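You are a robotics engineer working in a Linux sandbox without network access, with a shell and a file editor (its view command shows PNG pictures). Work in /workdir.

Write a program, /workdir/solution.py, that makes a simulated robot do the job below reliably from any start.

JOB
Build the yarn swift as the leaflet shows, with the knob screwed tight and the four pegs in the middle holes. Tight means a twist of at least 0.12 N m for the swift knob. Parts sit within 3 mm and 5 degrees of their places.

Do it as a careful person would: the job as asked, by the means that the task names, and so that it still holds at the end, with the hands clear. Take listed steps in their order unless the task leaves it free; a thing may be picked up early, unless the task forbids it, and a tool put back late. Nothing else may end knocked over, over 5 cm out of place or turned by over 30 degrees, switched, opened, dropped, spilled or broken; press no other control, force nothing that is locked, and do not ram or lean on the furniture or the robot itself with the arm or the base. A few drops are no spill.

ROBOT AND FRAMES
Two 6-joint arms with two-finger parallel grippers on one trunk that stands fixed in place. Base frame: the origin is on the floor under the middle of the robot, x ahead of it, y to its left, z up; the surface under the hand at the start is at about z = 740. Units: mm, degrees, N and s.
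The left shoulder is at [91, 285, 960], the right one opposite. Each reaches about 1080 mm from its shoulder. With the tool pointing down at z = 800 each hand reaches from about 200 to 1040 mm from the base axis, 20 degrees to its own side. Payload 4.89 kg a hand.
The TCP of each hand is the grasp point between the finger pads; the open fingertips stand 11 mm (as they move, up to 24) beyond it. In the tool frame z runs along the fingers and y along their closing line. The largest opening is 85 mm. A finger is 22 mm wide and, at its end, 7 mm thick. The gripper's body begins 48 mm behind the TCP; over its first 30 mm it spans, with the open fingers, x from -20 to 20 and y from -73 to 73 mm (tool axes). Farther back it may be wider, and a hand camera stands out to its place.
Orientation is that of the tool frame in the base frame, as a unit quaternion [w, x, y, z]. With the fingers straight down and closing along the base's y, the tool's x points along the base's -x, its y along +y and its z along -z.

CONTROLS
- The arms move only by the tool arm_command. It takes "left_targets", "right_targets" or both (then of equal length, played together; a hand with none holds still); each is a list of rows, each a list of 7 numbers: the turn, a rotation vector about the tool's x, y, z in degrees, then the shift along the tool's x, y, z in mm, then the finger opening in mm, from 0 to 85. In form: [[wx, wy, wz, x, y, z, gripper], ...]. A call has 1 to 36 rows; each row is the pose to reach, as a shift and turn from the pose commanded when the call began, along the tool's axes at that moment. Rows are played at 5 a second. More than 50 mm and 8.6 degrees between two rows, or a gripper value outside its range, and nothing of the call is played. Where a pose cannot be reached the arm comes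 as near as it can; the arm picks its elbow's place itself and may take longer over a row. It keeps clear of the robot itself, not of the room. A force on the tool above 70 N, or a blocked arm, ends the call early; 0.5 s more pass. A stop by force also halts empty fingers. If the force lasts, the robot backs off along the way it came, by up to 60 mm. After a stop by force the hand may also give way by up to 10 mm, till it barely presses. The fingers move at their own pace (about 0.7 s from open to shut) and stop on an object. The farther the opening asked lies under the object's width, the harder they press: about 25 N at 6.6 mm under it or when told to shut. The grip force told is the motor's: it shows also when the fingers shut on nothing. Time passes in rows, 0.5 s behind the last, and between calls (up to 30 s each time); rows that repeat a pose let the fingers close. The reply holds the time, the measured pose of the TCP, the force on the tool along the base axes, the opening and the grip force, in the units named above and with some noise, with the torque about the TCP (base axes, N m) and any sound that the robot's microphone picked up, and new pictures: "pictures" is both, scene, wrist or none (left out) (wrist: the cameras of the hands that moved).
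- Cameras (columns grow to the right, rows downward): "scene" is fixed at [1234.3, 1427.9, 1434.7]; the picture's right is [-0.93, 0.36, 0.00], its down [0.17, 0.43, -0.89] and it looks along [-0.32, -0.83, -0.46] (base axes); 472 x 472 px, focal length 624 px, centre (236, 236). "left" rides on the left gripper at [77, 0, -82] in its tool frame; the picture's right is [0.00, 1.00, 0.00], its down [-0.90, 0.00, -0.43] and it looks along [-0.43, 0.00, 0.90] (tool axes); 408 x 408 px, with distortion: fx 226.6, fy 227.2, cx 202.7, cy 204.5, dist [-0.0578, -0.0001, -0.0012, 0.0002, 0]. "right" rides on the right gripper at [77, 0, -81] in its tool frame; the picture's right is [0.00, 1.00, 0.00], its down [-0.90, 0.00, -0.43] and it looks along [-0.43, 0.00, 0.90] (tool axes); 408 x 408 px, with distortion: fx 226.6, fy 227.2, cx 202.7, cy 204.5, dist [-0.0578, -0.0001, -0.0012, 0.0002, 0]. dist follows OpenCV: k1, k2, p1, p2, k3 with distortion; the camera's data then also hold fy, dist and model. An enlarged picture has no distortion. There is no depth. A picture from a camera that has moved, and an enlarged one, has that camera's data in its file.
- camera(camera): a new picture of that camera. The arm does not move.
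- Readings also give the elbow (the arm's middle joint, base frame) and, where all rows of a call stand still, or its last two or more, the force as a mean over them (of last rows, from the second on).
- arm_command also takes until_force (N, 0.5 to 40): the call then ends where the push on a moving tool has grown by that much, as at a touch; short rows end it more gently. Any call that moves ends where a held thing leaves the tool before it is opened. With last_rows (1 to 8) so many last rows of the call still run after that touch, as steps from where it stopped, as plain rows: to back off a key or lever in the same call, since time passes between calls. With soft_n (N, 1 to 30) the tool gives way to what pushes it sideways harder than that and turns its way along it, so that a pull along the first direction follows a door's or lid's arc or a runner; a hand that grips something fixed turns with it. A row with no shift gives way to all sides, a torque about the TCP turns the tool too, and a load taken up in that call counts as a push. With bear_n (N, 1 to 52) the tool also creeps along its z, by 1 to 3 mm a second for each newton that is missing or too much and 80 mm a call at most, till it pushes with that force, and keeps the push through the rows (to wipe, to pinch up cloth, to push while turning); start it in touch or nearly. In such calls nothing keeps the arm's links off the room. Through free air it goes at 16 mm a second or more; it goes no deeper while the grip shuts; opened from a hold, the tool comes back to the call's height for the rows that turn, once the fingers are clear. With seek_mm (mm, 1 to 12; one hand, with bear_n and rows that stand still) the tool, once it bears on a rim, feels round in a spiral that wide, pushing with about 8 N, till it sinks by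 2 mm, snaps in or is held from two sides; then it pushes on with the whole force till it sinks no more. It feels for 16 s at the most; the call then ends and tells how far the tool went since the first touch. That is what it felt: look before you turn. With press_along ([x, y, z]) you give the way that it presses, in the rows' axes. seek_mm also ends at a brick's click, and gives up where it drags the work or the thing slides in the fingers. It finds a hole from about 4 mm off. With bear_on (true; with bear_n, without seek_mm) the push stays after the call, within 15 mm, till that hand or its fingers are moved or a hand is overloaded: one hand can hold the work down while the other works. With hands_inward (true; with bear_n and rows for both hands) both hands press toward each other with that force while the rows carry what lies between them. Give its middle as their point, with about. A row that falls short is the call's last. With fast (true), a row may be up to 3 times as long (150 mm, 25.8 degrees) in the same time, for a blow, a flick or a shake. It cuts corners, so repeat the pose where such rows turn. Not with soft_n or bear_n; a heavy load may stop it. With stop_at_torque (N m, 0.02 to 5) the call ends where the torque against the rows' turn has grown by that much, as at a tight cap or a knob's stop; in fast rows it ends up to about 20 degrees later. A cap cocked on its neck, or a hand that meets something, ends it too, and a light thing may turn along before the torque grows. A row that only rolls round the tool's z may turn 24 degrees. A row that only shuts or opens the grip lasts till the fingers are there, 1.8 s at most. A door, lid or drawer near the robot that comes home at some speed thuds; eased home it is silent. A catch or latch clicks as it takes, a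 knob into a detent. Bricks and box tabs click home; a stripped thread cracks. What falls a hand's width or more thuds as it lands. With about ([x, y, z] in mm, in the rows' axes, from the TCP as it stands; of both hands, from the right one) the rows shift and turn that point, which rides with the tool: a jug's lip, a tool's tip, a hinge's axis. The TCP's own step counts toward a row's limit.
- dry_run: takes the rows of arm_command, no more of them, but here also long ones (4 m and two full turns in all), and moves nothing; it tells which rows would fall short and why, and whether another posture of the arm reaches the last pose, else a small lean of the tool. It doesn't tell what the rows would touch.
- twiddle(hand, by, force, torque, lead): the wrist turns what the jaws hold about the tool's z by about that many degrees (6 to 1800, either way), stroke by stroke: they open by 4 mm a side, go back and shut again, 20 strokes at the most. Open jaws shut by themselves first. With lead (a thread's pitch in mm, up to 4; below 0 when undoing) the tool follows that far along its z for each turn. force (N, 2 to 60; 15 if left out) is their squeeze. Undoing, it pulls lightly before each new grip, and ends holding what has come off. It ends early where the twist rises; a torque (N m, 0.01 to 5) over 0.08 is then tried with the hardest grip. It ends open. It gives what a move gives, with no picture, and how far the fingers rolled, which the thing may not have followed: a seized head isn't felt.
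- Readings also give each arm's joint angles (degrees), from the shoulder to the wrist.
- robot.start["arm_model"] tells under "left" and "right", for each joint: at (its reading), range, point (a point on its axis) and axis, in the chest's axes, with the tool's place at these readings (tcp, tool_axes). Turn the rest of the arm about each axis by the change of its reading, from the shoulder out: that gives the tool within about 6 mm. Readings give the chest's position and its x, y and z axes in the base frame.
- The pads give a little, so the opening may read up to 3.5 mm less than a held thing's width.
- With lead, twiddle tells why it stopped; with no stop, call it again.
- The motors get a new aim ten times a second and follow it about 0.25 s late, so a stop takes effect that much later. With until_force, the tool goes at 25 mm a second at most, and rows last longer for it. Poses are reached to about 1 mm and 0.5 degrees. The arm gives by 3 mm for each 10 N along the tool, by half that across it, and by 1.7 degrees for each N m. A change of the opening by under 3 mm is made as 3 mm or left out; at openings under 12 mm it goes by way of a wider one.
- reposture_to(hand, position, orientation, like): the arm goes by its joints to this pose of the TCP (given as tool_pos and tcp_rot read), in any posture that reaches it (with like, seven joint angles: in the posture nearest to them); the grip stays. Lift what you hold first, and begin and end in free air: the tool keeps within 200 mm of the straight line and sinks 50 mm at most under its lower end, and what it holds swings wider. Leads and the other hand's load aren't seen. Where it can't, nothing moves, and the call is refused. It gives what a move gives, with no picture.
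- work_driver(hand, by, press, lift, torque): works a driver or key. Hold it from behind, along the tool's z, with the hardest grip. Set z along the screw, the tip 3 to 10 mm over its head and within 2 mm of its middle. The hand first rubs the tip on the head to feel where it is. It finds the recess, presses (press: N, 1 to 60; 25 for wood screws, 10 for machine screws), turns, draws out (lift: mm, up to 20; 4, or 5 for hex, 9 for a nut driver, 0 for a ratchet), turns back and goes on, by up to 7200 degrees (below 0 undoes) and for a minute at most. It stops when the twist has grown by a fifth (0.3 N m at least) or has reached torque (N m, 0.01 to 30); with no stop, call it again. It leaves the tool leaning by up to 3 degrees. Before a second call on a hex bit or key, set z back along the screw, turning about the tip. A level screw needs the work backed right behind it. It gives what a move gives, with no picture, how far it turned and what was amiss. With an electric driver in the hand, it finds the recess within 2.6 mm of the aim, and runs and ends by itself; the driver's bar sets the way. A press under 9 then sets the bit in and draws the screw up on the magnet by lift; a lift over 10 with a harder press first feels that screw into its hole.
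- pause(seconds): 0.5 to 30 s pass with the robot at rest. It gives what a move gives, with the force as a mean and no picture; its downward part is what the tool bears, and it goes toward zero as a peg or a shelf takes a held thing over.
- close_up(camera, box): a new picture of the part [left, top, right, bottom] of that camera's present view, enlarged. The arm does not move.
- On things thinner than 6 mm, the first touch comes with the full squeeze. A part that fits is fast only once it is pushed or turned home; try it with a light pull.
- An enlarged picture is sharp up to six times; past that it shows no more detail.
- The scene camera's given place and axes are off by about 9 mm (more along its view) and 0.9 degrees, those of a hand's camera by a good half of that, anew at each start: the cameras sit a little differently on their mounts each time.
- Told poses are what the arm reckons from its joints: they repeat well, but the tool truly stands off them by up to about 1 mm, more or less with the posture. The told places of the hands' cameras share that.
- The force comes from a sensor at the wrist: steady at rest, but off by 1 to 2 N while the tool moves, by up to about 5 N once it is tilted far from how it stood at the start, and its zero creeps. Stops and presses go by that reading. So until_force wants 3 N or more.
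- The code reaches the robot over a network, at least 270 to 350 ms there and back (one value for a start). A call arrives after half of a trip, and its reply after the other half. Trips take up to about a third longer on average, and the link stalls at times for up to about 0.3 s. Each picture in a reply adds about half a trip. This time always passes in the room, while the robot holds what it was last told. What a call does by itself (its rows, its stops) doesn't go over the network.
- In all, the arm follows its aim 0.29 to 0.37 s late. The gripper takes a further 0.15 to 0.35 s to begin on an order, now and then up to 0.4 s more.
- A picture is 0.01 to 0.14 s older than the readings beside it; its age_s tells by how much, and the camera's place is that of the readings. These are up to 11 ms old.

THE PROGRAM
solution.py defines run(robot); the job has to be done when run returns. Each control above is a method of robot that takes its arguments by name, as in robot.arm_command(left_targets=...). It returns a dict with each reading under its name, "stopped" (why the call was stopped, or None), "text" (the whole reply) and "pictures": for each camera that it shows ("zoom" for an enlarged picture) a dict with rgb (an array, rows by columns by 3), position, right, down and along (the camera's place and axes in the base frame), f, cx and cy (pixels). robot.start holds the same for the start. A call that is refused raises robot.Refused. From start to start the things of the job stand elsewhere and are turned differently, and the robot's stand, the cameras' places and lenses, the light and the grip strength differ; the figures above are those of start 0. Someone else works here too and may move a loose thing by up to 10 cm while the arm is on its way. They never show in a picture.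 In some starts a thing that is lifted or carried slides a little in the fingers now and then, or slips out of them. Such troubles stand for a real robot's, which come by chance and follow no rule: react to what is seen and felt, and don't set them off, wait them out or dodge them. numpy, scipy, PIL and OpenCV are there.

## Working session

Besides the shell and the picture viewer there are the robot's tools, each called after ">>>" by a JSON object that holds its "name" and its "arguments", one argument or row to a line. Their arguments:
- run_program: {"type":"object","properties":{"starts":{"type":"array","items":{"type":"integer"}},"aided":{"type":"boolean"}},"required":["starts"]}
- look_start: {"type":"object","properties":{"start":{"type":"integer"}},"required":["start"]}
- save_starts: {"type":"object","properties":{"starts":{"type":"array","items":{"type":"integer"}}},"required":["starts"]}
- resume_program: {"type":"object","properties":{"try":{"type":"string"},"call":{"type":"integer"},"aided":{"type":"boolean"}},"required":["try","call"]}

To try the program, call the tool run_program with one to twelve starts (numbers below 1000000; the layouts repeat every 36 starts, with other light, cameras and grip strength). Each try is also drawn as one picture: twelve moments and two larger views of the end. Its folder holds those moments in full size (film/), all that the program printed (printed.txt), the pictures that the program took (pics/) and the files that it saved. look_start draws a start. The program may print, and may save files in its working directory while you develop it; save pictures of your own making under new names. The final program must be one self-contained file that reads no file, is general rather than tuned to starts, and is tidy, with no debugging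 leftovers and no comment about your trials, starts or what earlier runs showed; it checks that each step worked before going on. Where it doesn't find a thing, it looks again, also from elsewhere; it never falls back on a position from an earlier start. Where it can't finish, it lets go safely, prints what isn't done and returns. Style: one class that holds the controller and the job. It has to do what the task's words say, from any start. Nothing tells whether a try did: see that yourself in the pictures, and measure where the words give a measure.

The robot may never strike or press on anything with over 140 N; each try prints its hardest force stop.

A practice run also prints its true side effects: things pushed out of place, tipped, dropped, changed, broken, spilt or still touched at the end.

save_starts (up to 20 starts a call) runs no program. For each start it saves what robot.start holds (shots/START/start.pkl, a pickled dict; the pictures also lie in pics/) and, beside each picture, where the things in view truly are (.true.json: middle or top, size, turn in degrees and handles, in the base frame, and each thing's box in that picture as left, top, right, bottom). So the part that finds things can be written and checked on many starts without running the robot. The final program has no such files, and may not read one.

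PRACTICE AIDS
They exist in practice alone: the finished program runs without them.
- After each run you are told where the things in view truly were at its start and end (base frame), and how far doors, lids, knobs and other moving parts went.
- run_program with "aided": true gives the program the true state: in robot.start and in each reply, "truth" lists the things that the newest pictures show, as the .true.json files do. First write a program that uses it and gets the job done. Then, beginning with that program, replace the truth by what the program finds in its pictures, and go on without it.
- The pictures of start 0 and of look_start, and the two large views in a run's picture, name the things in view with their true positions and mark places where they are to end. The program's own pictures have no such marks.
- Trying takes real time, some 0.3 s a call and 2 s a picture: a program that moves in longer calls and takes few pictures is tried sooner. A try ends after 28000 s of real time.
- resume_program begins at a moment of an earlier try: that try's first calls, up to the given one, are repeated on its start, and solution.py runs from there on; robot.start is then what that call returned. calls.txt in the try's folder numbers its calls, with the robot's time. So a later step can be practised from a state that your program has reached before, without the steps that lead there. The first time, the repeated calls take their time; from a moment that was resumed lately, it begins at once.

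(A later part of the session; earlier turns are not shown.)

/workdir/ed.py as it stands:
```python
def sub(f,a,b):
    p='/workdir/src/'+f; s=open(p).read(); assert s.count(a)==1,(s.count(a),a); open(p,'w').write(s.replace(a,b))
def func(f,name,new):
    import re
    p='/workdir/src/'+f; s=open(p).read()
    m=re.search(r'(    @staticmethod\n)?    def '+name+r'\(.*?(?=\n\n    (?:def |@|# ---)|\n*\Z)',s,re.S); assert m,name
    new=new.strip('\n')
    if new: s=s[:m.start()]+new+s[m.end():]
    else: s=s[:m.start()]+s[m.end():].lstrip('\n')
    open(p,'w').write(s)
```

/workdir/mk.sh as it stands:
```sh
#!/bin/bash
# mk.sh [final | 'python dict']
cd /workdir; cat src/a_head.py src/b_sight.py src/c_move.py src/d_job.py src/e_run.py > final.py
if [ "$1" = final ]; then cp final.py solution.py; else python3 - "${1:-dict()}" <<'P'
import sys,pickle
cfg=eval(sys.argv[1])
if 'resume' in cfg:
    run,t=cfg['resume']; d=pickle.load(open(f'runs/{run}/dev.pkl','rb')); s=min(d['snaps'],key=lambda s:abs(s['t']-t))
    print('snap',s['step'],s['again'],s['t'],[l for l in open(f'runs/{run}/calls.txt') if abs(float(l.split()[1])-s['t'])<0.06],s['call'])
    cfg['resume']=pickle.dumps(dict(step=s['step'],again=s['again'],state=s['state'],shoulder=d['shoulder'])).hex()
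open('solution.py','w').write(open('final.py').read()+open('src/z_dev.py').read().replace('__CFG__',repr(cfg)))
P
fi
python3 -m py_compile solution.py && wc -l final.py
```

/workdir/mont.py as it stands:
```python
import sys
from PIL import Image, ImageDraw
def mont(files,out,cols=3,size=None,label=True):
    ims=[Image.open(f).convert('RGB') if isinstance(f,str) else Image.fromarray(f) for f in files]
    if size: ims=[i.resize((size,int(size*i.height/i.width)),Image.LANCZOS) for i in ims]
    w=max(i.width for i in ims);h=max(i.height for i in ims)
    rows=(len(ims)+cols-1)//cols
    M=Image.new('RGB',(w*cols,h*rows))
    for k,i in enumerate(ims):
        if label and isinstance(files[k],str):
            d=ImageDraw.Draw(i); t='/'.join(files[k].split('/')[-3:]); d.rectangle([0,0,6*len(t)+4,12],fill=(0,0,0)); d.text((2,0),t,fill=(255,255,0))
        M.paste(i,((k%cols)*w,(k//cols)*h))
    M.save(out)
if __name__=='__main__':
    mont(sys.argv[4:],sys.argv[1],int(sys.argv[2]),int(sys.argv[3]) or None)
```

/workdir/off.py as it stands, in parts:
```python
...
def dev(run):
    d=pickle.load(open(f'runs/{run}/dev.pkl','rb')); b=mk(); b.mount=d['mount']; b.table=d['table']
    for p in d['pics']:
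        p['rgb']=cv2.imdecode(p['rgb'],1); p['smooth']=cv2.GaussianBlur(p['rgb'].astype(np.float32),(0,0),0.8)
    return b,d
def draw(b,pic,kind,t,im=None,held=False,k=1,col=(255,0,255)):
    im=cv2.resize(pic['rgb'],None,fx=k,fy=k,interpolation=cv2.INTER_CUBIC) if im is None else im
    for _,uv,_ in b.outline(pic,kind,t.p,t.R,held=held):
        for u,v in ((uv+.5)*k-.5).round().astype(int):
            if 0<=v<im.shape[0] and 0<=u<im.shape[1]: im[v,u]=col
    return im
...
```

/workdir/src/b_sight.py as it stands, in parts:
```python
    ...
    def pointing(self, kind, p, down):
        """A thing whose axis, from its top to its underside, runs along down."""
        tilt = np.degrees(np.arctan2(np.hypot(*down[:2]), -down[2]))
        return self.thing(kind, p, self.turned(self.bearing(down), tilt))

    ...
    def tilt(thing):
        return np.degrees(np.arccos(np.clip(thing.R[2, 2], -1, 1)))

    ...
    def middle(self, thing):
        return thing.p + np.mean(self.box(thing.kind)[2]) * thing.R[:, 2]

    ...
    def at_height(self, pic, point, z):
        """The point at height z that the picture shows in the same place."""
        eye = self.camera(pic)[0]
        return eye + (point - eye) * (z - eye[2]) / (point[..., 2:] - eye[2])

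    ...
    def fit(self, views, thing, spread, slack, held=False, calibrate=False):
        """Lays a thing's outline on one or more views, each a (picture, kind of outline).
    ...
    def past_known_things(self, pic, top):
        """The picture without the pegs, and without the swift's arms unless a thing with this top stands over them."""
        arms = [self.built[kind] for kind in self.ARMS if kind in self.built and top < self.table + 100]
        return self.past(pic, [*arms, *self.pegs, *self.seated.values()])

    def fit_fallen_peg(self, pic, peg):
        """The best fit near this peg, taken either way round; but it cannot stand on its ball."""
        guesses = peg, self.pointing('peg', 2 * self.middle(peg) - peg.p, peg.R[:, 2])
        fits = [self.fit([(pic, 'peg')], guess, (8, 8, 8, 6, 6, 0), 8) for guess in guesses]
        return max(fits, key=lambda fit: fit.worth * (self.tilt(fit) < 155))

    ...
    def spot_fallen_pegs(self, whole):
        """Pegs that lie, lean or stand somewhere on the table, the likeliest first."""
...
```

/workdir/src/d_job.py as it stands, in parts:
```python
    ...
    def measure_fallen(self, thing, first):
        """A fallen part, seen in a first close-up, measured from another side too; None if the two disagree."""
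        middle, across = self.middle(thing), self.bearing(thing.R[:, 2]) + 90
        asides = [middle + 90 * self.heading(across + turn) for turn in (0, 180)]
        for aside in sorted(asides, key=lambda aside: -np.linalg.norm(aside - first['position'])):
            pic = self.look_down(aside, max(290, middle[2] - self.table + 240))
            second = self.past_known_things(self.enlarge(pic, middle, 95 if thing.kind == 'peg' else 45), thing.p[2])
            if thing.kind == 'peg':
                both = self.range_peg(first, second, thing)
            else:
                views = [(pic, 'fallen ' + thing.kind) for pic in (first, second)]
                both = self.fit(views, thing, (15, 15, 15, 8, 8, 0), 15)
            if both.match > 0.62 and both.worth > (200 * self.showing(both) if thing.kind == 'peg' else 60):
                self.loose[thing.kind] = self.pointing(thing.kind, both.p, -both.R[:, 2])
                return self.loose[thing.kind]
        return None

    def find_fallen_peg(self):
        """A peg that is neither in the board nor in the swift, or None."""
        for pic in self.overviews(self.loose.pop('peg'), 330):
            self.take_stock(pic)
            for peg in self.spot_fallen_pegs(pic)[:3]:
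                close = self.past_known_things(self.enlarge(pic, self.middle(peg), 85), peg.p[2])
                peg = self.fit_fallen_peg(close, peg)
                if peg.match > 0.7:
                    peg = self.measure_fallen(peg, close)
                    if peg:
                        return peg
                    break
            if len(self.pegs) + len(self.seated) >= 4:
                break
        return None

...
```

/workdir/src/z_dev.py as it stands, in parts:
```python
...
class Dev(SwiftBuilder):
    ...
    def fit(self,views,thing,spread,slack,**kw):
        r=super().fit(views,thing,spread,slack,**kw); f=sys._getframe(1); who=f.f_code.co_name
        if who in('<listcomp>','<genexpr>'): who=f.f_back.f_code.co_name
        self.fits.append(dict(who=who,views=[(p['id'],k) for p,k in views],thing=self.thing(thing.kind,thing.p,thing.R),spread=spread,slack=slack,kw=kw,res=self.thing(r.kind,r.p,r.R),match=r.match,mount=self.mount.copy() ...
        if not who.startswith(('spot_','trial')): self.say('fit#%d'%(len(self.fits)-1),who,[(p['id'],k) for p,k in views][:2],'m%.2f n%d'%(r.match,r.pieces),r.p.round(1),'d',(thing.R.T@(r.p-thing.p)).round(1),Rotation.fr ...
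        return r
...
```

View /workdir/tmp/a.png

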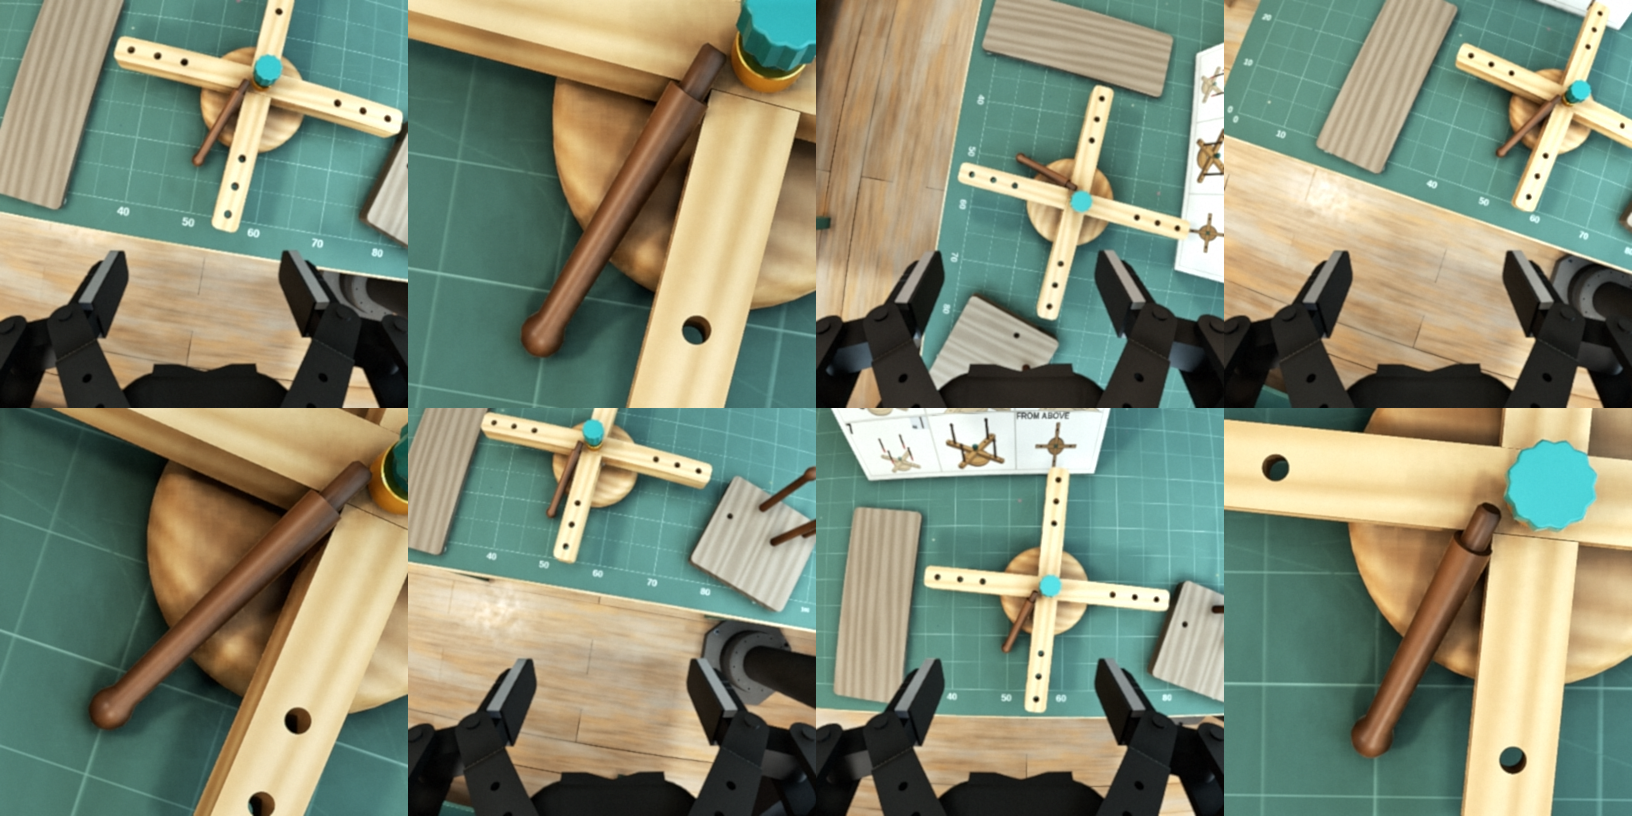

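```bash
cd /workdir; export OMP_NUM_THREADS=1 OPENBLAS_NUM_THREADS=1; cat > e8.py <<'E'
from ed import *
func('b_sight.py','range_peg','''
    def range_peg(self, pics, peg):
        """The best fit in the pictures, of all the heights and slopes at which the first may show this peg."""
        ends = np.array([peg.p, peg.p - self.TIP * peg.R[:, 2]])
        guesses = [peg]
        for heights in itertools.product(range(7, 200, 15), range(5, 120, 15)):
            ball, tip = self.at_height(pics[0], ends, self.table + np.array(heights)[:, None])
            if abs(np.linalg.norm(tip - ball) - self.TIP) < 7:
                guesses.append(self.pointing('peg', ball, tip - ball))
        fits = [self.fit([(pic, 'peg') for pic in pics], guess, (8, 8, 8, 6, 6, 0), 8) for guess in guesses]
        return max(fits, key=lambda fit: fit.worth)
''')
sub('d_job.py',"both = self.range_peg(first, second, thing)","both = self.range_peg([first, second], thing)")
E
python3 e8.py; ./mk.sh; cat > t25.py <<'E'
from off import *
import time
b,d=dev('038_start49')
s=d['snaps'][0]; b.__dict__.update(s['state'])
P=d['pics']; ims=[]
F=lambda r:(r.p.round().tolist(),round(b.tilt(r)),round(float(r.match),2),round(r.worth))
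for o,c in ((27,28),(30,31),(38,39),(40,41),(42,43)):
    th=b.spot_fallen_pegs(P[o])[0]; close=b.past_known_things(P[c],th.p[2]); a=b.fit_fallen_peg(close,th)
    t=time.time(); r=b.range_peg([close],a); 
    r2=b.range_peg([P[c]],a)
    print(o,F(th),F(a),F(r),F(r2),round(time.time()-t,1))
    ims.append(draw(b,close,'peg',r))
mont(ims,'tmp/a.png',5)
E
python3 t25.py
```

```text
1867 final.py
27 ([845.0, 302.0, 746.0], 86, 0.69, 103) ([796.0, 408.0, 734.0], 90, 0.62, 91) ([797.0, 408.0, 734.0], 87, 0.63, 97) ([795.0, 409.0, 743.0], 89, 0.61, 96) 2.7
30 ([795.0, 408.0, 748.0], 90, 0.66, 90) ([796.0, 402.0, 733.0], 90, 0.54, 80) ([797.0, 396.0, 718.0], 92, 0.65, 135) ([797.0, 396.0, 718.0], 92, 0.65, 135) 1.9Traceback (most recent call last):
  File "/workdir/t25.py", line 8, in <module>
    th=b.spot_fallen_pegs(P[o])[0]; close=b.past_known_things(P[c],th.p[2]); a=b.fit_fallen_peg(close,th)
       ~~~~~~~~~~~~~~~~~~~~~~~~^^^
IndexError: list index out of range
```

View /workdir/tmp/a.png

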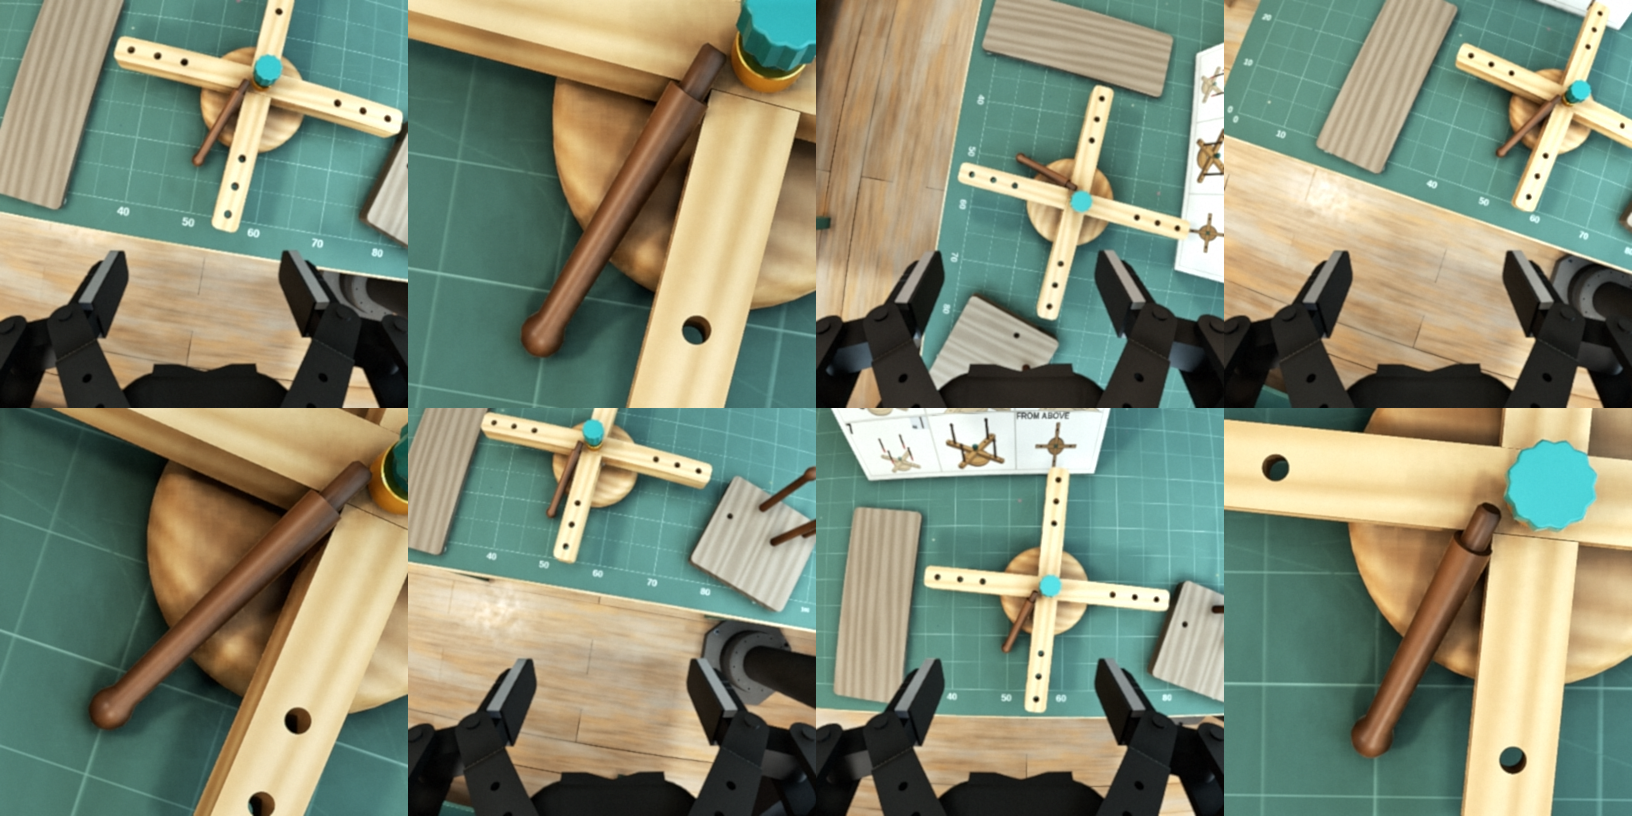

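```bash
cd /workdir; export OMP_NUM_THREADS=1 OPENBLAS_NUM_THREADS=1; cat > e8.py <<'E'
from ed import *
func('b_sight.py','range_peg','''
    def range_peg(self, pics, peg):
        """The best fit in the pictures, of all the heights and slopes at which the first may show this peg."""
        hinge = np.cross(peg.p - pics[0]['position'], peg.R[:, 2])
        guesses = [peg]
        for height, swing in itertools.product((9.5, 27, 45, 60, 75, 95, 115, 135, 155, 185), range(-60, 61, 15)):
            ball = self.at_height(pics[0], peg.p, self.table + height)
            down = Rotation.from_rotvec(swing * hinge / np.linalg.norm(hinge), degrees=True).apply(-peg.R[:, 2])
            if -8 < height + self.TIP * down[2] < 110:
                guesses.append(self.pointing('peg', ball, down))
        fits = [self.fit([(pic, 'peg') for pic in pics], guess, (8, 8, 8, 6, 6, 0), 8) for guess in guesses]
        return max(fits, key=lambda fit: fit.worth)
''')
E
python3 e8.py; ./mk.sh; cat > t25.py <<'E'
from off import *
import time
b,d=dev('038_start49')
s=d['snaps'][0]; b.__dict__.update(s['state'])
P=d['pics']; ims=[]
F=lambda r:(r.p.round().tolist(),round(b.tilt(r)),round(float(r.match),2),round(r.worth))
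for c in (28,31,39,41,43):
    th=[f for f in d['fits'] if f['views'][0][0]==c][0]['thing']; close=b.past_known_things(P[c],th.p[2]); a=b.fit_fallen_peg(close,th)
    t=time.time(); r=b.range_peg([close],a); t=time.time()-t
    r2=b.range_peg([P[c]],a)
    print(c,th.p.round(),F(a),F(r),F(r2),round(t,1))
    ims.append(draw(b,close,'peg',r))
mont(ims,'tmp/a.png',5)
E
python3 t25.py
```

```text
1868 final.py
28 [845. 302. 746.] ([796.0, 408.0, 734.0], 90, 0.62, 91) ([795.0, 408.0, 741.0], 125, 0.94, 217) ([794.0, 409.0, 750.0], 118, 0.76, 194) 3.2
31 [795. 408. 748.] ([796.0, 402.0, 733.0], 90, 0.54, 80) ([795.0, 406.0, 744.0], 123, 0.83, 165) ([794.0, 409.0, 751.0], 122, 0.75, 188) 3.0
39 [846. 415. 744.] ([850.0, 414.0, 740.0], 97, 0.7, 106) ([847.0, 414.0, 749.0], 114, 0.81, 164) ([846.0, 415.0, 750.0], 120, 0.69, 157) 3.1
41 [847. 415. 747.] ([848.0, 416.0, 745.0], 91, 0.7, 103) ([849.0, 416.0, 743.0], 117, 0.87, 167) ([848.0, 416.0, 745.0], 118, 0.78, 171) 3.2
43 [843. 421. 767.] ([832.0, 300.0, 761.0], 83, 0.5, 61) ([827.0, 310.0, 788.0], 61, 0.55, 66) ([836.0, 288.0, 742.0], 76, 0.43, 63) 2.8
```

```bash
cd /workdir; export OMP_NUM_THREADS=1 OPENBLAS_NUM_THREADS=1; cat > e8.py <<'E'
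from ed import *
func('b_sight.py','fit_fallen_peg','''
    def fit_fallen_peg(self, pic, peg, thorough=False):
        """The best fit near this peg, taken either way round; but it cannot stand on its ball."""
        guesses = peg, self.pointing('peg', 2 * self.middle(peg) - peg.p, peg.R[:, 2])
        fits = [self.fit([(pic, 'peg')], guess, (8, 8, 8, 6, 6, 0), 8) for guess in guesses]
        if thorough:
            fits += [self.range_peg([pic], fit) for fit in fits if 0.35 < fit.match < 0.85]
        return max(fits, key=lambda fit: fit.worth * (self.tilt(fit) < 155))
''')
sub('d_job.py',"peg = self.fit_fallen_peg(close, peg)","peg = self.fit_fallen_peg(close, peg, thorough=True)")
E
python3 e8.py; sed -i "s/if not who.startswith(('spot_','trial'))/if not who.startswith(('spot_','trial','range_peg','fit_fallen_'))/" src/z_dev.py; ./mk.sh "dict(resume=('036_start49', 630), last=6)"
```

```text
snap 6 True 630.3 ['247 630.3 s arm_command\n'] 247
1870 final.py
```

>>> {"name": "resume_program", "arguments": {
  "try": "036_start49",
  "call": 247
}}

```text
start 49: the program ran to its end; ended at 875 s after 96 calls; force stops 0; side effects: none; picture: runs/039_start49/film.png
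truly, at the start (base frame, mm): swift base middle [817.0, 294.0, 780.0], turned -142.0 degrees; nylon bush middle [566.0, 216.0, 767.0], turned -155.0 degrees; swift arm middle [1041.0, 549.0, 758.0], turned -51.0 degrees; swift arm middle [988.0, 506.0, 758.0], turned -51.0 degrees; brass collar middle [506.0, 188.0, 764.0], turned -155.0 degrees; swift peg middle [602.0, 156.0, 810.0], turned -155.0 degrees; swift peg middle [580.0, 96.0, 810.0], turned -155.0 degrees; swift peg middle [519.0, 117.0, 810.0], turned -155.0 degrees; swift peg middle [497.0, 56.0, 810.0], turned -155.0 degrees; swift knob middle [452.0, 162.0, 771.0], turned -155.0 degrees; swift peg board middle [533.0, 140.0, 750.0], turned -155.0 degrees
truly, at the end (base frame, mm): swift base middle [817.0, 294.0, 780.0], turned -143.0 degrees; nylon bush middle [817.0, 294.0, 779.0], turned -155.0 degrees; swift arm middle [817.0, 294.0, 795.0], turned -50.0 degrees; swift arm middle [817.0, 294.0, 795.0], turned -140.0 degrees; brass collar middle [817.0, 294.0, 808.0], turned 175.0 degrees; swift peg middle [904.0, 191.0, 853.0], turned -108.0 degrees; swift peg middle [580.0, 96.0, 810.0], turned -155.0 degrees; swift peg middle [519.0, 117.0, 810.0], turned -155.0 degrees; swift peg middle [497.0, 56.0, 810.0], turned -155.0 degrees; swift knob middle [817.0, 294.0, 825.0], turned 118.0 degrees; swift peg board middle [533.0, 140.0, 750.0], turned -155.0 degrees
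The swift is built.
```

```bash
cd /workdir; cp -r src src_v3; ./mk.sh "dict(faults={'peg':1,'knob':1,'bush':1,'collar':1,'lower arm':1,'upper arm':1}, seed=2, p=0.5, rows=(2,34))"
```

```text
1870 final.py
```

>>> {"name": "run_program", "arguments": {
  "starts": [53,54,55,72,73,74,75,76]
}}

```text
start 53: the program ran to its end; ended at 748 s after 322 calls; force stops 0; side effects: none; picture: runs/040_start53/film.png
truly, at the start (base frame, mm): swift base middle [835.0, 410.0, 780.0], turned -104.0 degrees; nylon bush middle [493.0, 309.0, 767.0], turned -133.0 degrees; swift arm middle [1009.0, 655.0, 758.0], turned -49.0 degrees; swift arm middle [957.0, 610.0, 758.0], turned -49.0 degrees; brass collar middle [448.0, 260.0, 764.0], turned -133.0 degrees; swift peg middle [549.0, 267.0, 810.0], turned -133.0 degrees; swift peg middle [551.0, 202.0, 810.0], turned -133.0 degrees; swift peg middle [486.0, 199.0, 810.0], turned -133.0 degrees; swift peg middle [488.0, 135.0, 810.0], turned -133.0 degrees; swift knob middle [407.0, 216.0, 771.0], turned -133.0 degrees; swift peg board middle [491.0, 226.0, 750.0], turned -133.0 degrees
truly, at the end (base frame, mm): swift base middle [834.0, 410.0, 780.0], turned -114.0 degrees; nylon bush middle [834.0, 410.0, 779.0], turned -144.0 degrees; swift arm middle [834.0, 410.0, 795.0], turned -25.0 degrees; swift arm middle [834.0, 410.0, 795.0], turned -115.0 degrees; brass collar middle [834.0, 410.0, 808.0], turned -142.0 degrees; swift peg middle [957.0, 353.0, 853.0], turned 158.0 degrees; swift peg middle [891.0, 532.0, 854.0], turned -130.0 degrees; swift peg middle [777.0, 288.0, 854.0], turned -131.0 degrees; swift peg middle [712.0, 467.0, 854.0], turned -131.0 degrees; swift knob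 middle [834.0, 410.0, 825.0], turned 44.0 degrees; swift peg board middle [491.0, 226.0, 750.0], turned -133.0 degrees
bush on the spindle: the bush is no longer where it was
collar on the spindle: the collar has left the fingers
peg 1 in a middle hole: the peg has missed the arm
The swift is built.

start 54: the program ran to its end; ended at 912 s after 450 calls; force stops 0; side effects: none; picture: runs/040_start54/film.png
truly, at the start (base frame, mm): swift base middle [847.0, 239.0, 780.0], turned -122.0 degrees; nylon bush middle [653.0, 141.0, 767.0], turned -167.0 degrees; swift arm middle [1089.0, 501.0, 758.0], turned -37.0 degrees; swift arm middle [1049.0, 447.0, 758.0], turned -37.0 degrees; brass collar middle [589.0, 126.0, 764.0], turned -167.0 degrees; swift peg middle [676.0, 75.0, 810.0], turned -167.0 degrees; swift peg middle [641.0, 20.0, 810.0], turned -167.0 degrees; swift peg middle [586.0, 54.0, 810.0], turned -167.0 degrees; swift peg middle [551.0, -1.0, 810.0], turned -167.0 degrees; swift knob middle [530.0, 113.0, 771.0], turned -167.0 degrees; swift peg board middle [605.0, 74.0, 750.0], turned -167.0 degrees
truly, at the end (base frame, mm): swift base middle [847.0, 238.0, 780.0], turned -123.0 degrees; nylon bush middle [847.0, 239.0, 779.0], turned -175.0 degrees; swift arm middle [804.0, 150.0, 749.0], turned -43.0 degrees; swift arm middle [1049.0, 446.0, 758.0], turned -37.0 degrees; brass collar middle [589.0, 126.0, 764.0], turned -167.0 degrees; swift peg middle [676.0, 75.0, 810.0], turned -167.0 degrees; swift peg middle [641.0, 20.0, 810.0], turned -167.0 degrees; swift peg middle [586.0, 54.0, 810.0], turned -167.0 degrees; swift peg middle [551.0, -1.0, 810.0], turned -167.0 degrees; swift knob middle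 [530.0, 113.0, 771.0], turned -167.0 degrees; swift peg board middle [605.0, 74.0, 750.0], turned -167.0 degrees
bush on the spindle: the bush has left the fingers
lower arm on the spindle: the lower arm has left the fingers
lower arm on the spindle: the lower arm is nowhere to be seen
lower arm on the spindle: the lower arm is nowhere to be seen
lower arm on the spindle: the lower arm is nowhere to be seen
lower arm on the spindle: the lower arm is nowhere to be seen
lower arm on the spindle: the lower arm is nowhere to be seen
lower arm on the spindle: the lower arm is nowhere to be seen
lower arm on the spindle: the lower arm is nowhere to be seen
not done: lower arm on the spindle; upper arm crosswise; collar on the spindle; knob screwed tight; peg 1 in a middle hole; peg 2 in a middle hole; peg 3 in a middle hole; peg 4 in a middle hole

start 55: the program ran to its end; ended at 982 s after 530 calls; force stops 0; side effects: none; picture: runs/040_start55/film.png
truly, at the start (base frame, mm): swift base middle [884.0, 261.0, 780.0], turned -105.0 degrees; nylon bush middle [597.0, 142.0, 767.0], turned -137.0 degrees; swift arm middle [1067.0, 505.0, 758.0], turned -53.0 degrees; swift arm middle [1013.0, 464.0, 758.0], turned -53.0 degrees; brass collar middle [549.0, 97.0, 764.0], turned -137.0 degrees; swift peg middle [650.0, 96.0, 810.0], turned -137.0 degrees; swift peg middle [648.0, 32.0, 810.0], turned -137.0 degrees; swift peg middle [583.0, 33.0, 810.0], turned -137.0 degrees; swift peg middle [581.0, -31.0, 810.0], turned -137.0 degrees; swift knob middle [506.0, 56.0, 771.0], turned -137.0 degrees; swift peg board middle [590.0, 60.0, 750.0], turned -137.0 degrees
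truly, at the end (base frame, mm): 
bush on the spindle: the bush has left the fingers
lower arm on the spindle: the upper arm has left the fingers
lower arm on the spindle: the lower arm has left the fingers
lower arm on the spindle: the lower arm is nowhere to be seen
lower arm on the spindle: the lower arm is nowhere to be seen
lower arm on the spindle: the lower arm is nowhere to be seen
lower arm on the spindle: the lower arm is nowhere to be seen
lower arm on the spindle: the lower arm is nowhere to be seen
lower arm on the spindle: the lower arm is nowhere to be seen
not done: lower arm on the spindle; upper arm crosswise; collar on the spindle; knob screwed tight; peg 1 in a middle hole; peg 2 in a middle hole; peg 3 in a middle hole; peg 4 in a middle hole

start 72: the program ran to its end; ended at 1144 s after 503 calls; force stops 0; side effects: none; picture: runs/040_start72/film.png
truly, at the start (base frame, mm): swift base middle [832.0, 268.0, 780.0], turned -156.0 degrees; nylon bush middle [548.0, 175.0, 767.0], turned -131.0 degrees; swift arm middle [1105.0, 527.0, 758.0], turned -60.0 degrees; swift arm middle [1046.0, 493.0, 758.0], turned -60.0 degrees; brass collar middle [505.0, 125.0, 764.0], turned -131.0 degrees; swift peg middle [606.0, 135.0, 810.0], turned -131.0 degrees; swift peg middle [610.0, 71.0, 810.0], turned -131.0 degrees; swift peg middle [546.0, 65.0, 810.0], turned -131.0 degrees; swift peg middle [550.0, 1.0, 810.0], turned -131.0 degrees; swift knob middle [466.0, 80.0, 771.0], turned -131.0 degrees; swift peg board middle [550.0, 92.0, 750.0], turned -131.0 degrees
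truly, at the end (base frame, mm): swift base middle [831.0, 267.0, 780.0], turned -166.0 degrees; nylon bush middle [830.0, 267.0, 779.0], turned -148.0 degrees; swift arm middle [831.0, 267.0, 795.0], turned -70.0 degrees; swift arm middle [831.0, 267.0, 795.0], turned 20.0 degrees; brass collar middle [831.0, 267.0, 808.0], turned -33.0 degrees; swift peg middle [958.0, 313.0, 853.0], turned 164.0 degrees; swift peg middle [877.0, 140.0, 853.0], turned -128.0 degrees; swift peg middle [785.0, 394.0, 853.0], turned -126.0 degrees; swift peg middle [704.0, 221.0, 854.0], turned -133.0 degrees; swift knob middle [831.0, 267.0, 825.0], turned 179.0 degrees; swift peg board middle [550.0, 92.0, 750.0], turned -131.0 degrees
bush on the spindle: the bush has left the fingers
lower arm on the spindle: the upper arm has left the fingers
lower arm on the spindle: the lower arm has left the fingers
lower arm on the spindle: the lower arm has left the fingers
collar on the spindle: the collar is no longer where it was
collar on the spindle: the collar has left the fingers
collar on the spindle: the collar is no longer where it was
collar on the spindle: the collar is no longer where it was
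collar on the spindle: the collar is no longer where it was
peg 3 in a middle hole: the peg has left the fingers
The swift is built.

start 73: the program ran to its end; ended at 851 s after 359 calls; force stops 0; side effects: none; picture: runs/040_start73/film.png
truly, at the start (base frame, mm): swift base middle [869.0, 260.0, 780.0], turned -145.0 degrees; nylon bush middle [565.0, 165.0, 767.0], turned -131.0 degrees; swift arm middle [1114.0, 479.0, 758.0], turned -49.0 degrees; swift arm middle [1062.0, 435.0, 758.0], turned -49.0 degrees; brass collar middle [522.0, 115.0, 764.0], turned -131.0 degrees; swift peg middle [623.0, 124.0, 810.0], turned -131.0 degrees; swift peg middle [626.0, 60.0, 810.0], turned -131.0 degrees; swift peg middle [562.0, 54.0, 810.0], turned -131.0 degrees; swift peg middle [566.0, -10.0, 810.0], turned -131.0 degrees; swift knob middle [482.0, 70.0, 771.0], turned -131.0 degrees; swift peg board middle [566.0, 82.0, 750.0], turned -131.0 degrees
truly, at the end (base frame, mm): swift base middle [869.0, 261.0, 780.0], turned -152.0 degrees; nylon bush middle [869.0, 261.0, 779.0], turned -144.0 degrees; swift arm middle [869.0, 261.0, 795.0], turned -24.0 degrees; swift arm middle [869.0, 261.0, 795.0], turned -114.0 degrees; brass collar middle [869.0, 261.0, 808.0], turned -146.0 degrees; swift peg middle [992.0, 206.0, 854.0], turned 148.0 degrees; swift peg middle [923.0, 384.0, 854.0], turned -130.0 degrees; swift peg middle [815.0, 137.0, 853.0], turned -130.0 degrees; swift peg middle [746.0, 315.0, 853.0], turned -132.0 degrees; swift knob middle [869.0, 261.0, 825.0], turned 132.0 degrees; swift peg board middle [566.0, 82.0, 750.0], turned -131.0 degrees
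collar on the spindle: the collar has left the fingers
collar on the spindle: the hand cannot get at the collar
The swift is built.

start 74: the program ran to its end; ended at 978 s after 412 calls; force stops 0; side effects: none; picture: runs/040_start74/film.png
truly, at the start (base frame, mm): swift base middle [868.0, 371.0, 780.0], turned -169.0 degrees; nylon bush middle [577.0, 217.0, 767.0], turned -137.0 degrees; swift arm middle [1060.0, 554.0, 758.0], turned -61.0 degrees; swift arm middle [1001.0, 522.0, 758.0], turned -61.0 degrees; brass collar middle [529.0, 172.0, 764.0], turned -137.0 degrees; swift peg middle [630.0, 171.0, 810.0], turned -137.0 degrees; swift peg middle [628.0, 107.0, 810.0], turned -137.0 degrees; swift peg middle [564.0, 108.0, 810.0], turned -137.0 degrees; swift peg middle [561.0, 44.0, 810.0], turned -137.0 degrees; swift knob middle [486.0, 131.0, 771.0], turned -137.0 degrees; swift peg board middle [570.0, 135.0, 750.0], turned -137.0 degrees
truly, at the end (base frame, mm): swift base middle [931.0, 386.0, 780.0], turned 175.0 degrees; swift arm middle [931.0, 387.0, 795.0], turned 75.0 degrees; swift arm middle [931.0, 387.0, 795.0], turned -15.0 degrees; brass collar middle [931.0, 386.0, 808.0], turned -139.0 degrees; swift peg middle [1061.0, 352.0, 853.0], turned 131.0 degrees; swift peg middle [966.0, 517.0, 853.0], turned 155.0 degrees; swift peg middle [896.0, 256.0, 853.0], turned -136.0 degrees; swift peg middle [801.0, 421.0, 854.0], turned -138.0 degrees; swift knob middle [931.0, 386.0, 825.0], turned 56.0 degrees; swift peg board middle [570.0, 135.0, 750.0], turned -137.0 degrees
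finding the parts: the views of the base do not agree
bush on the spindle: the bush has left the fingers
peg 1 in a middle hole: the peg has left the fingers
The swift is built.

start 75: the program ran to its end; ended at 1779 s after 670 calls; force stops 0; side effects: none; picture: runs/040_start75/film.png
truly, at the start (base frame, mm): swift base middle [840.0, 234.0, 780.0], turned -113.0 degrees; nylon bush middle [623.0, 170.0, 767.0], turned -148.0 degrees; swift arm middle [1113.0, 487.0, 758.0], turned -53.0 degrees; swift arm middle [1059.0, 446.0, 758.0], turned -53.0 degrees; brass collar middle [567.0, 135.0, 764.0], turned -148.0 degrees; swift peg middle [666.0, 115.0, 810.0], turned -148.0 degrees; swift peg middle [651.0, 52.0, 810.0], turned -148.0 degrees; swift peg middle [588.0, 65.0, 810.0], turned -148.0 degrees; swift peg middle [573.0, 3.0, 810.0], turned -148.0 degrees; swift knob middle [516.0, 103.0, 771.0], turned -148.0 degrees; swift peg board middle [599.0, 90.0, 750.0], turned -148.0 degrees
truly, at the end (base frame, mm): swift base middle [840.0, 234.0, 780.0], turned -118.0 degrees; nylon bush middle [839.0, 235.0, 779.0], turned -143.0 degrees; swift arm middle [840.0, 234.0, 795.0], turned -69.0 degrees; swift arm middle [840.0, 235.0, 795.0], turned 21.0 degrees; brass collar middle [840.0, 235.0, 808.0], turned -113.0 degrees; swift peg middle [966.0, 282.0, 853.0], turned 168.0 degrees; swift peg middle [950.0, 167.0, 749.0], turned -22.0 degrees; swift peg middle [588.0, 65.0, 810.0], turned -148.0 degrees; swift peg middle [573.0, 3.0, 810.0], turned -148.0 degrees; swift knob middle [840.0, 234.0, 825.0], turned 79.0 degrees; swift peg board middle [599.0, 90.0, 750.0], turned -148.0 degrees
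bush on the spindle: the bush has left the fingers
lower arm on the spindle: the upper arm has left the fingers
collar on the spindle: the collar has left the fingers
knob screwed tight: the knob has left the fingers
peg 1 in a middle hole: the peg has left the fingers
peg 2 in a middle hole: the peg does not stand in its hole
peg 2 in a middle hole: the fingers met something beside the peg
peg 2 in a middle hole: the peg is no longer where it was
peg 2 in a middle hole: the hand cannot get at the peg
peg 2 in a middle hole: the hand cannot get at the peg
peg 2 in a middle hole: the peg is no longer where it was
peg 2 in a middle hole: the peg is no longer where it was
peg 2 in a middle hole: the hand cannot get at the peg
not done: peg 2 in a middle hole; peg 3 in a middle hole; peg 4 in a middle hole

start 76: the program ran to its end; ended at 1659 s after 683 calls; force stops 0; side effects: none; picture: runs/040_start76/film.png
truly, at the start (base frame, mm): swift base middle [833.0, 256.0, 780.0], turned -124.0 degrees; nylon bush middle [581.0, 199.0, 767.0], turned -145.0 degrees; swift arm middle [1109.0, 540.0, 758.0], turned -36.0 degrees; swift arm middle [1069.0, 485.0, 758.0], turned -36.0 degrees; brass collar middle [527.0, 161.0, 764.0], turned -145.0 degrees; swift peg middle [627.0, 146.0, 810.0], turned -145.0 degrees; swift peg middle [616.0, 82.0, 810.0], turned -145.0 degrees; swift peg middle [552.0, 93.0, 810.0], turned -145.0 degrees; swift peg middle [541.0, 29.0, 810.0], turned -145.0 degrees; swift knob middle [478.0, 126.0, 771.0], turned -145.0 degrees; swift peg board middle [562.0, 118.0, 750.0], turned -145.0 degrees
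truly, at the end (base frame, mm): swift base middle [886.0, 197.0, 780.0], turned -142.0 degrees; nylon bush middle [887.0, 197.0, 779.0], turned -23.0 degrees; swift arm middle [887.0, 198.0, 795.0], turned -84.0 degrees; swift arm middle [887.0, 198.0, 795.0], turned 5.0 degrees; brass collar middle [886.0, 198.0, 808.0], turned -129.0 degrees; swift peg middle [1021.0, 209.0, 854.0], turned -75.0 degrees; swift peg middle [816.0, 39.0, 748.0], turned -70.0 degrees; swift peg middle [565.0, 76.0, 810.0], turned -156.0 degrees; swift peg middle [556.0, 12.0, 810.0], turned -142.0 degrees; swift knob middle [886.0, 197.0, 825.0], turned 75.0 degrees; swift peg board middle [574.0, 102.0, 750.0], turned -142.0 degrees
finding the parts: the views of the base do not agree
bush on the spindle: the bush has left the fingers
lower arm on the spindle: the upper arm has left the fingers
lower arm on the spindle: the lower arm has left the fingers
peg 1 in a middle hole: the peg has left the fingers
peg 2 in a middle hole: the peg does not stand in its hole
peg 2 in a middle hole: the arm was stopped: stopped in row 3 (left hand): the arm was blocked (forearm on something outside); the commanded pose is now the measured one
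peg 2 in a middle hole: the arm was stopped: stopped in row 3 (left hand): the arm was blocked (forearm on something outside); the commanded pose is now the measured one
peg 2 in a middle hole: the arm was stopped: stopped in row 3 (left hand): the arm was blocked (forearm on something outside); the commanded pose is now the measured one
peg 2 in a middle hole: the arm was stopped: stopped in row 3 (left hand): the arm was blocked (forearm on something outside); the commanded pose is now the measured one
peg 2 in a middle hole: the arm was stopped: stopped in row 3 (left hand): the arm was blocked (forearm on something outside); the commanded pose is now the measured one
peg 2 in a middle hole: the arm was stopped: stopped in row 3 (left hand): the arm was blocked (forearm on something outside); the commanded pose is now the measured one
peg 2 in a middle hole: the arm was stopped: stopped in row 3 (left hand): the arm was blocked (forearm on something outside); the commanded pose is now the measured one
not done: peg 2 in a middle hole; peg 3 in a middle hole; peg 4 in a middle hole
```

```bash
cd /workdir; export OMP_NUM_THREADS=1 OPENBLAS_NUM_THREADS=1; grep -h "FAULT\|left the fingers" runs/040_start5[45]/dev.txt; cat > t25.py <<'E'
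from off import *
ims=[]
for run in ('040_start54','040_start55'):
    b,d=dev(run)
    t=[float(l.split()[0]) for l in open(f'runs/{run}/dev.txt') if 'lower arm has left' in l][0]
    ps=[p for p in d['pics'] if p['t']>t and 'find_arm' in p['who']]
    print([(p['id'],p['t'],p['who'][:12]) for p in ps[:8]])
    ims+=[p['rgb'] for p in ps[:4]]
mont([cv2.resize(i,(408,408)) for i in ims],'tmp/a.png',4)
E
python3 t25.py
```

```text
  84.2 FAULT drop bush [829. 256. 849.]
  89.0 !!!!! RuntimeError('the bush has left the fingers')
 209.7 FAULT drop lower arm [843. 235. 839.]
 214.3 !!!!! RuntimeError('the lower arm has left the fingers')
  91.2 FAULT drop bush [897. 257. 842.]
  95.7 !!!!! RuntimeError('the bush has left the fingers')
 194.8 FAULT drop upper arm [950. 414. 762.]
 199.3 !!!!! RuntimeError('the upper arm has left the fingers')
 300.1 FAULT drop lower arm [874. 238. 861.]
 305.0 !!!!! RuntimeError('the lower arm has left the fingers')
[(41, 244.6, 'look_down<ov'), (42, 244.6, 'notch_side<f'), (43, 244.6, 'notch_side<f'), (44, 244.6, 'notch_side<f'), (45, 244.6, 'notch_side<f'), (46, 257.2, 'look_down<ov'), (47, 257.2, 'notch_side<f'), (48, 272.0, 'look_down<ov')]
[(56, 340.6, 'look_down<ov'), (57, 340.6, 'notch_side<f'), (58, 354.2, 'look_down<ov'), (59, 354.2, 'notch_side<f'), (60, 354.2, 'notch_side<f'), (61, 354.2, 'notch_side<f'), (62, 354.2, 'notch_side<f'), (63, 370.6, 'look_down<ov')]
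```

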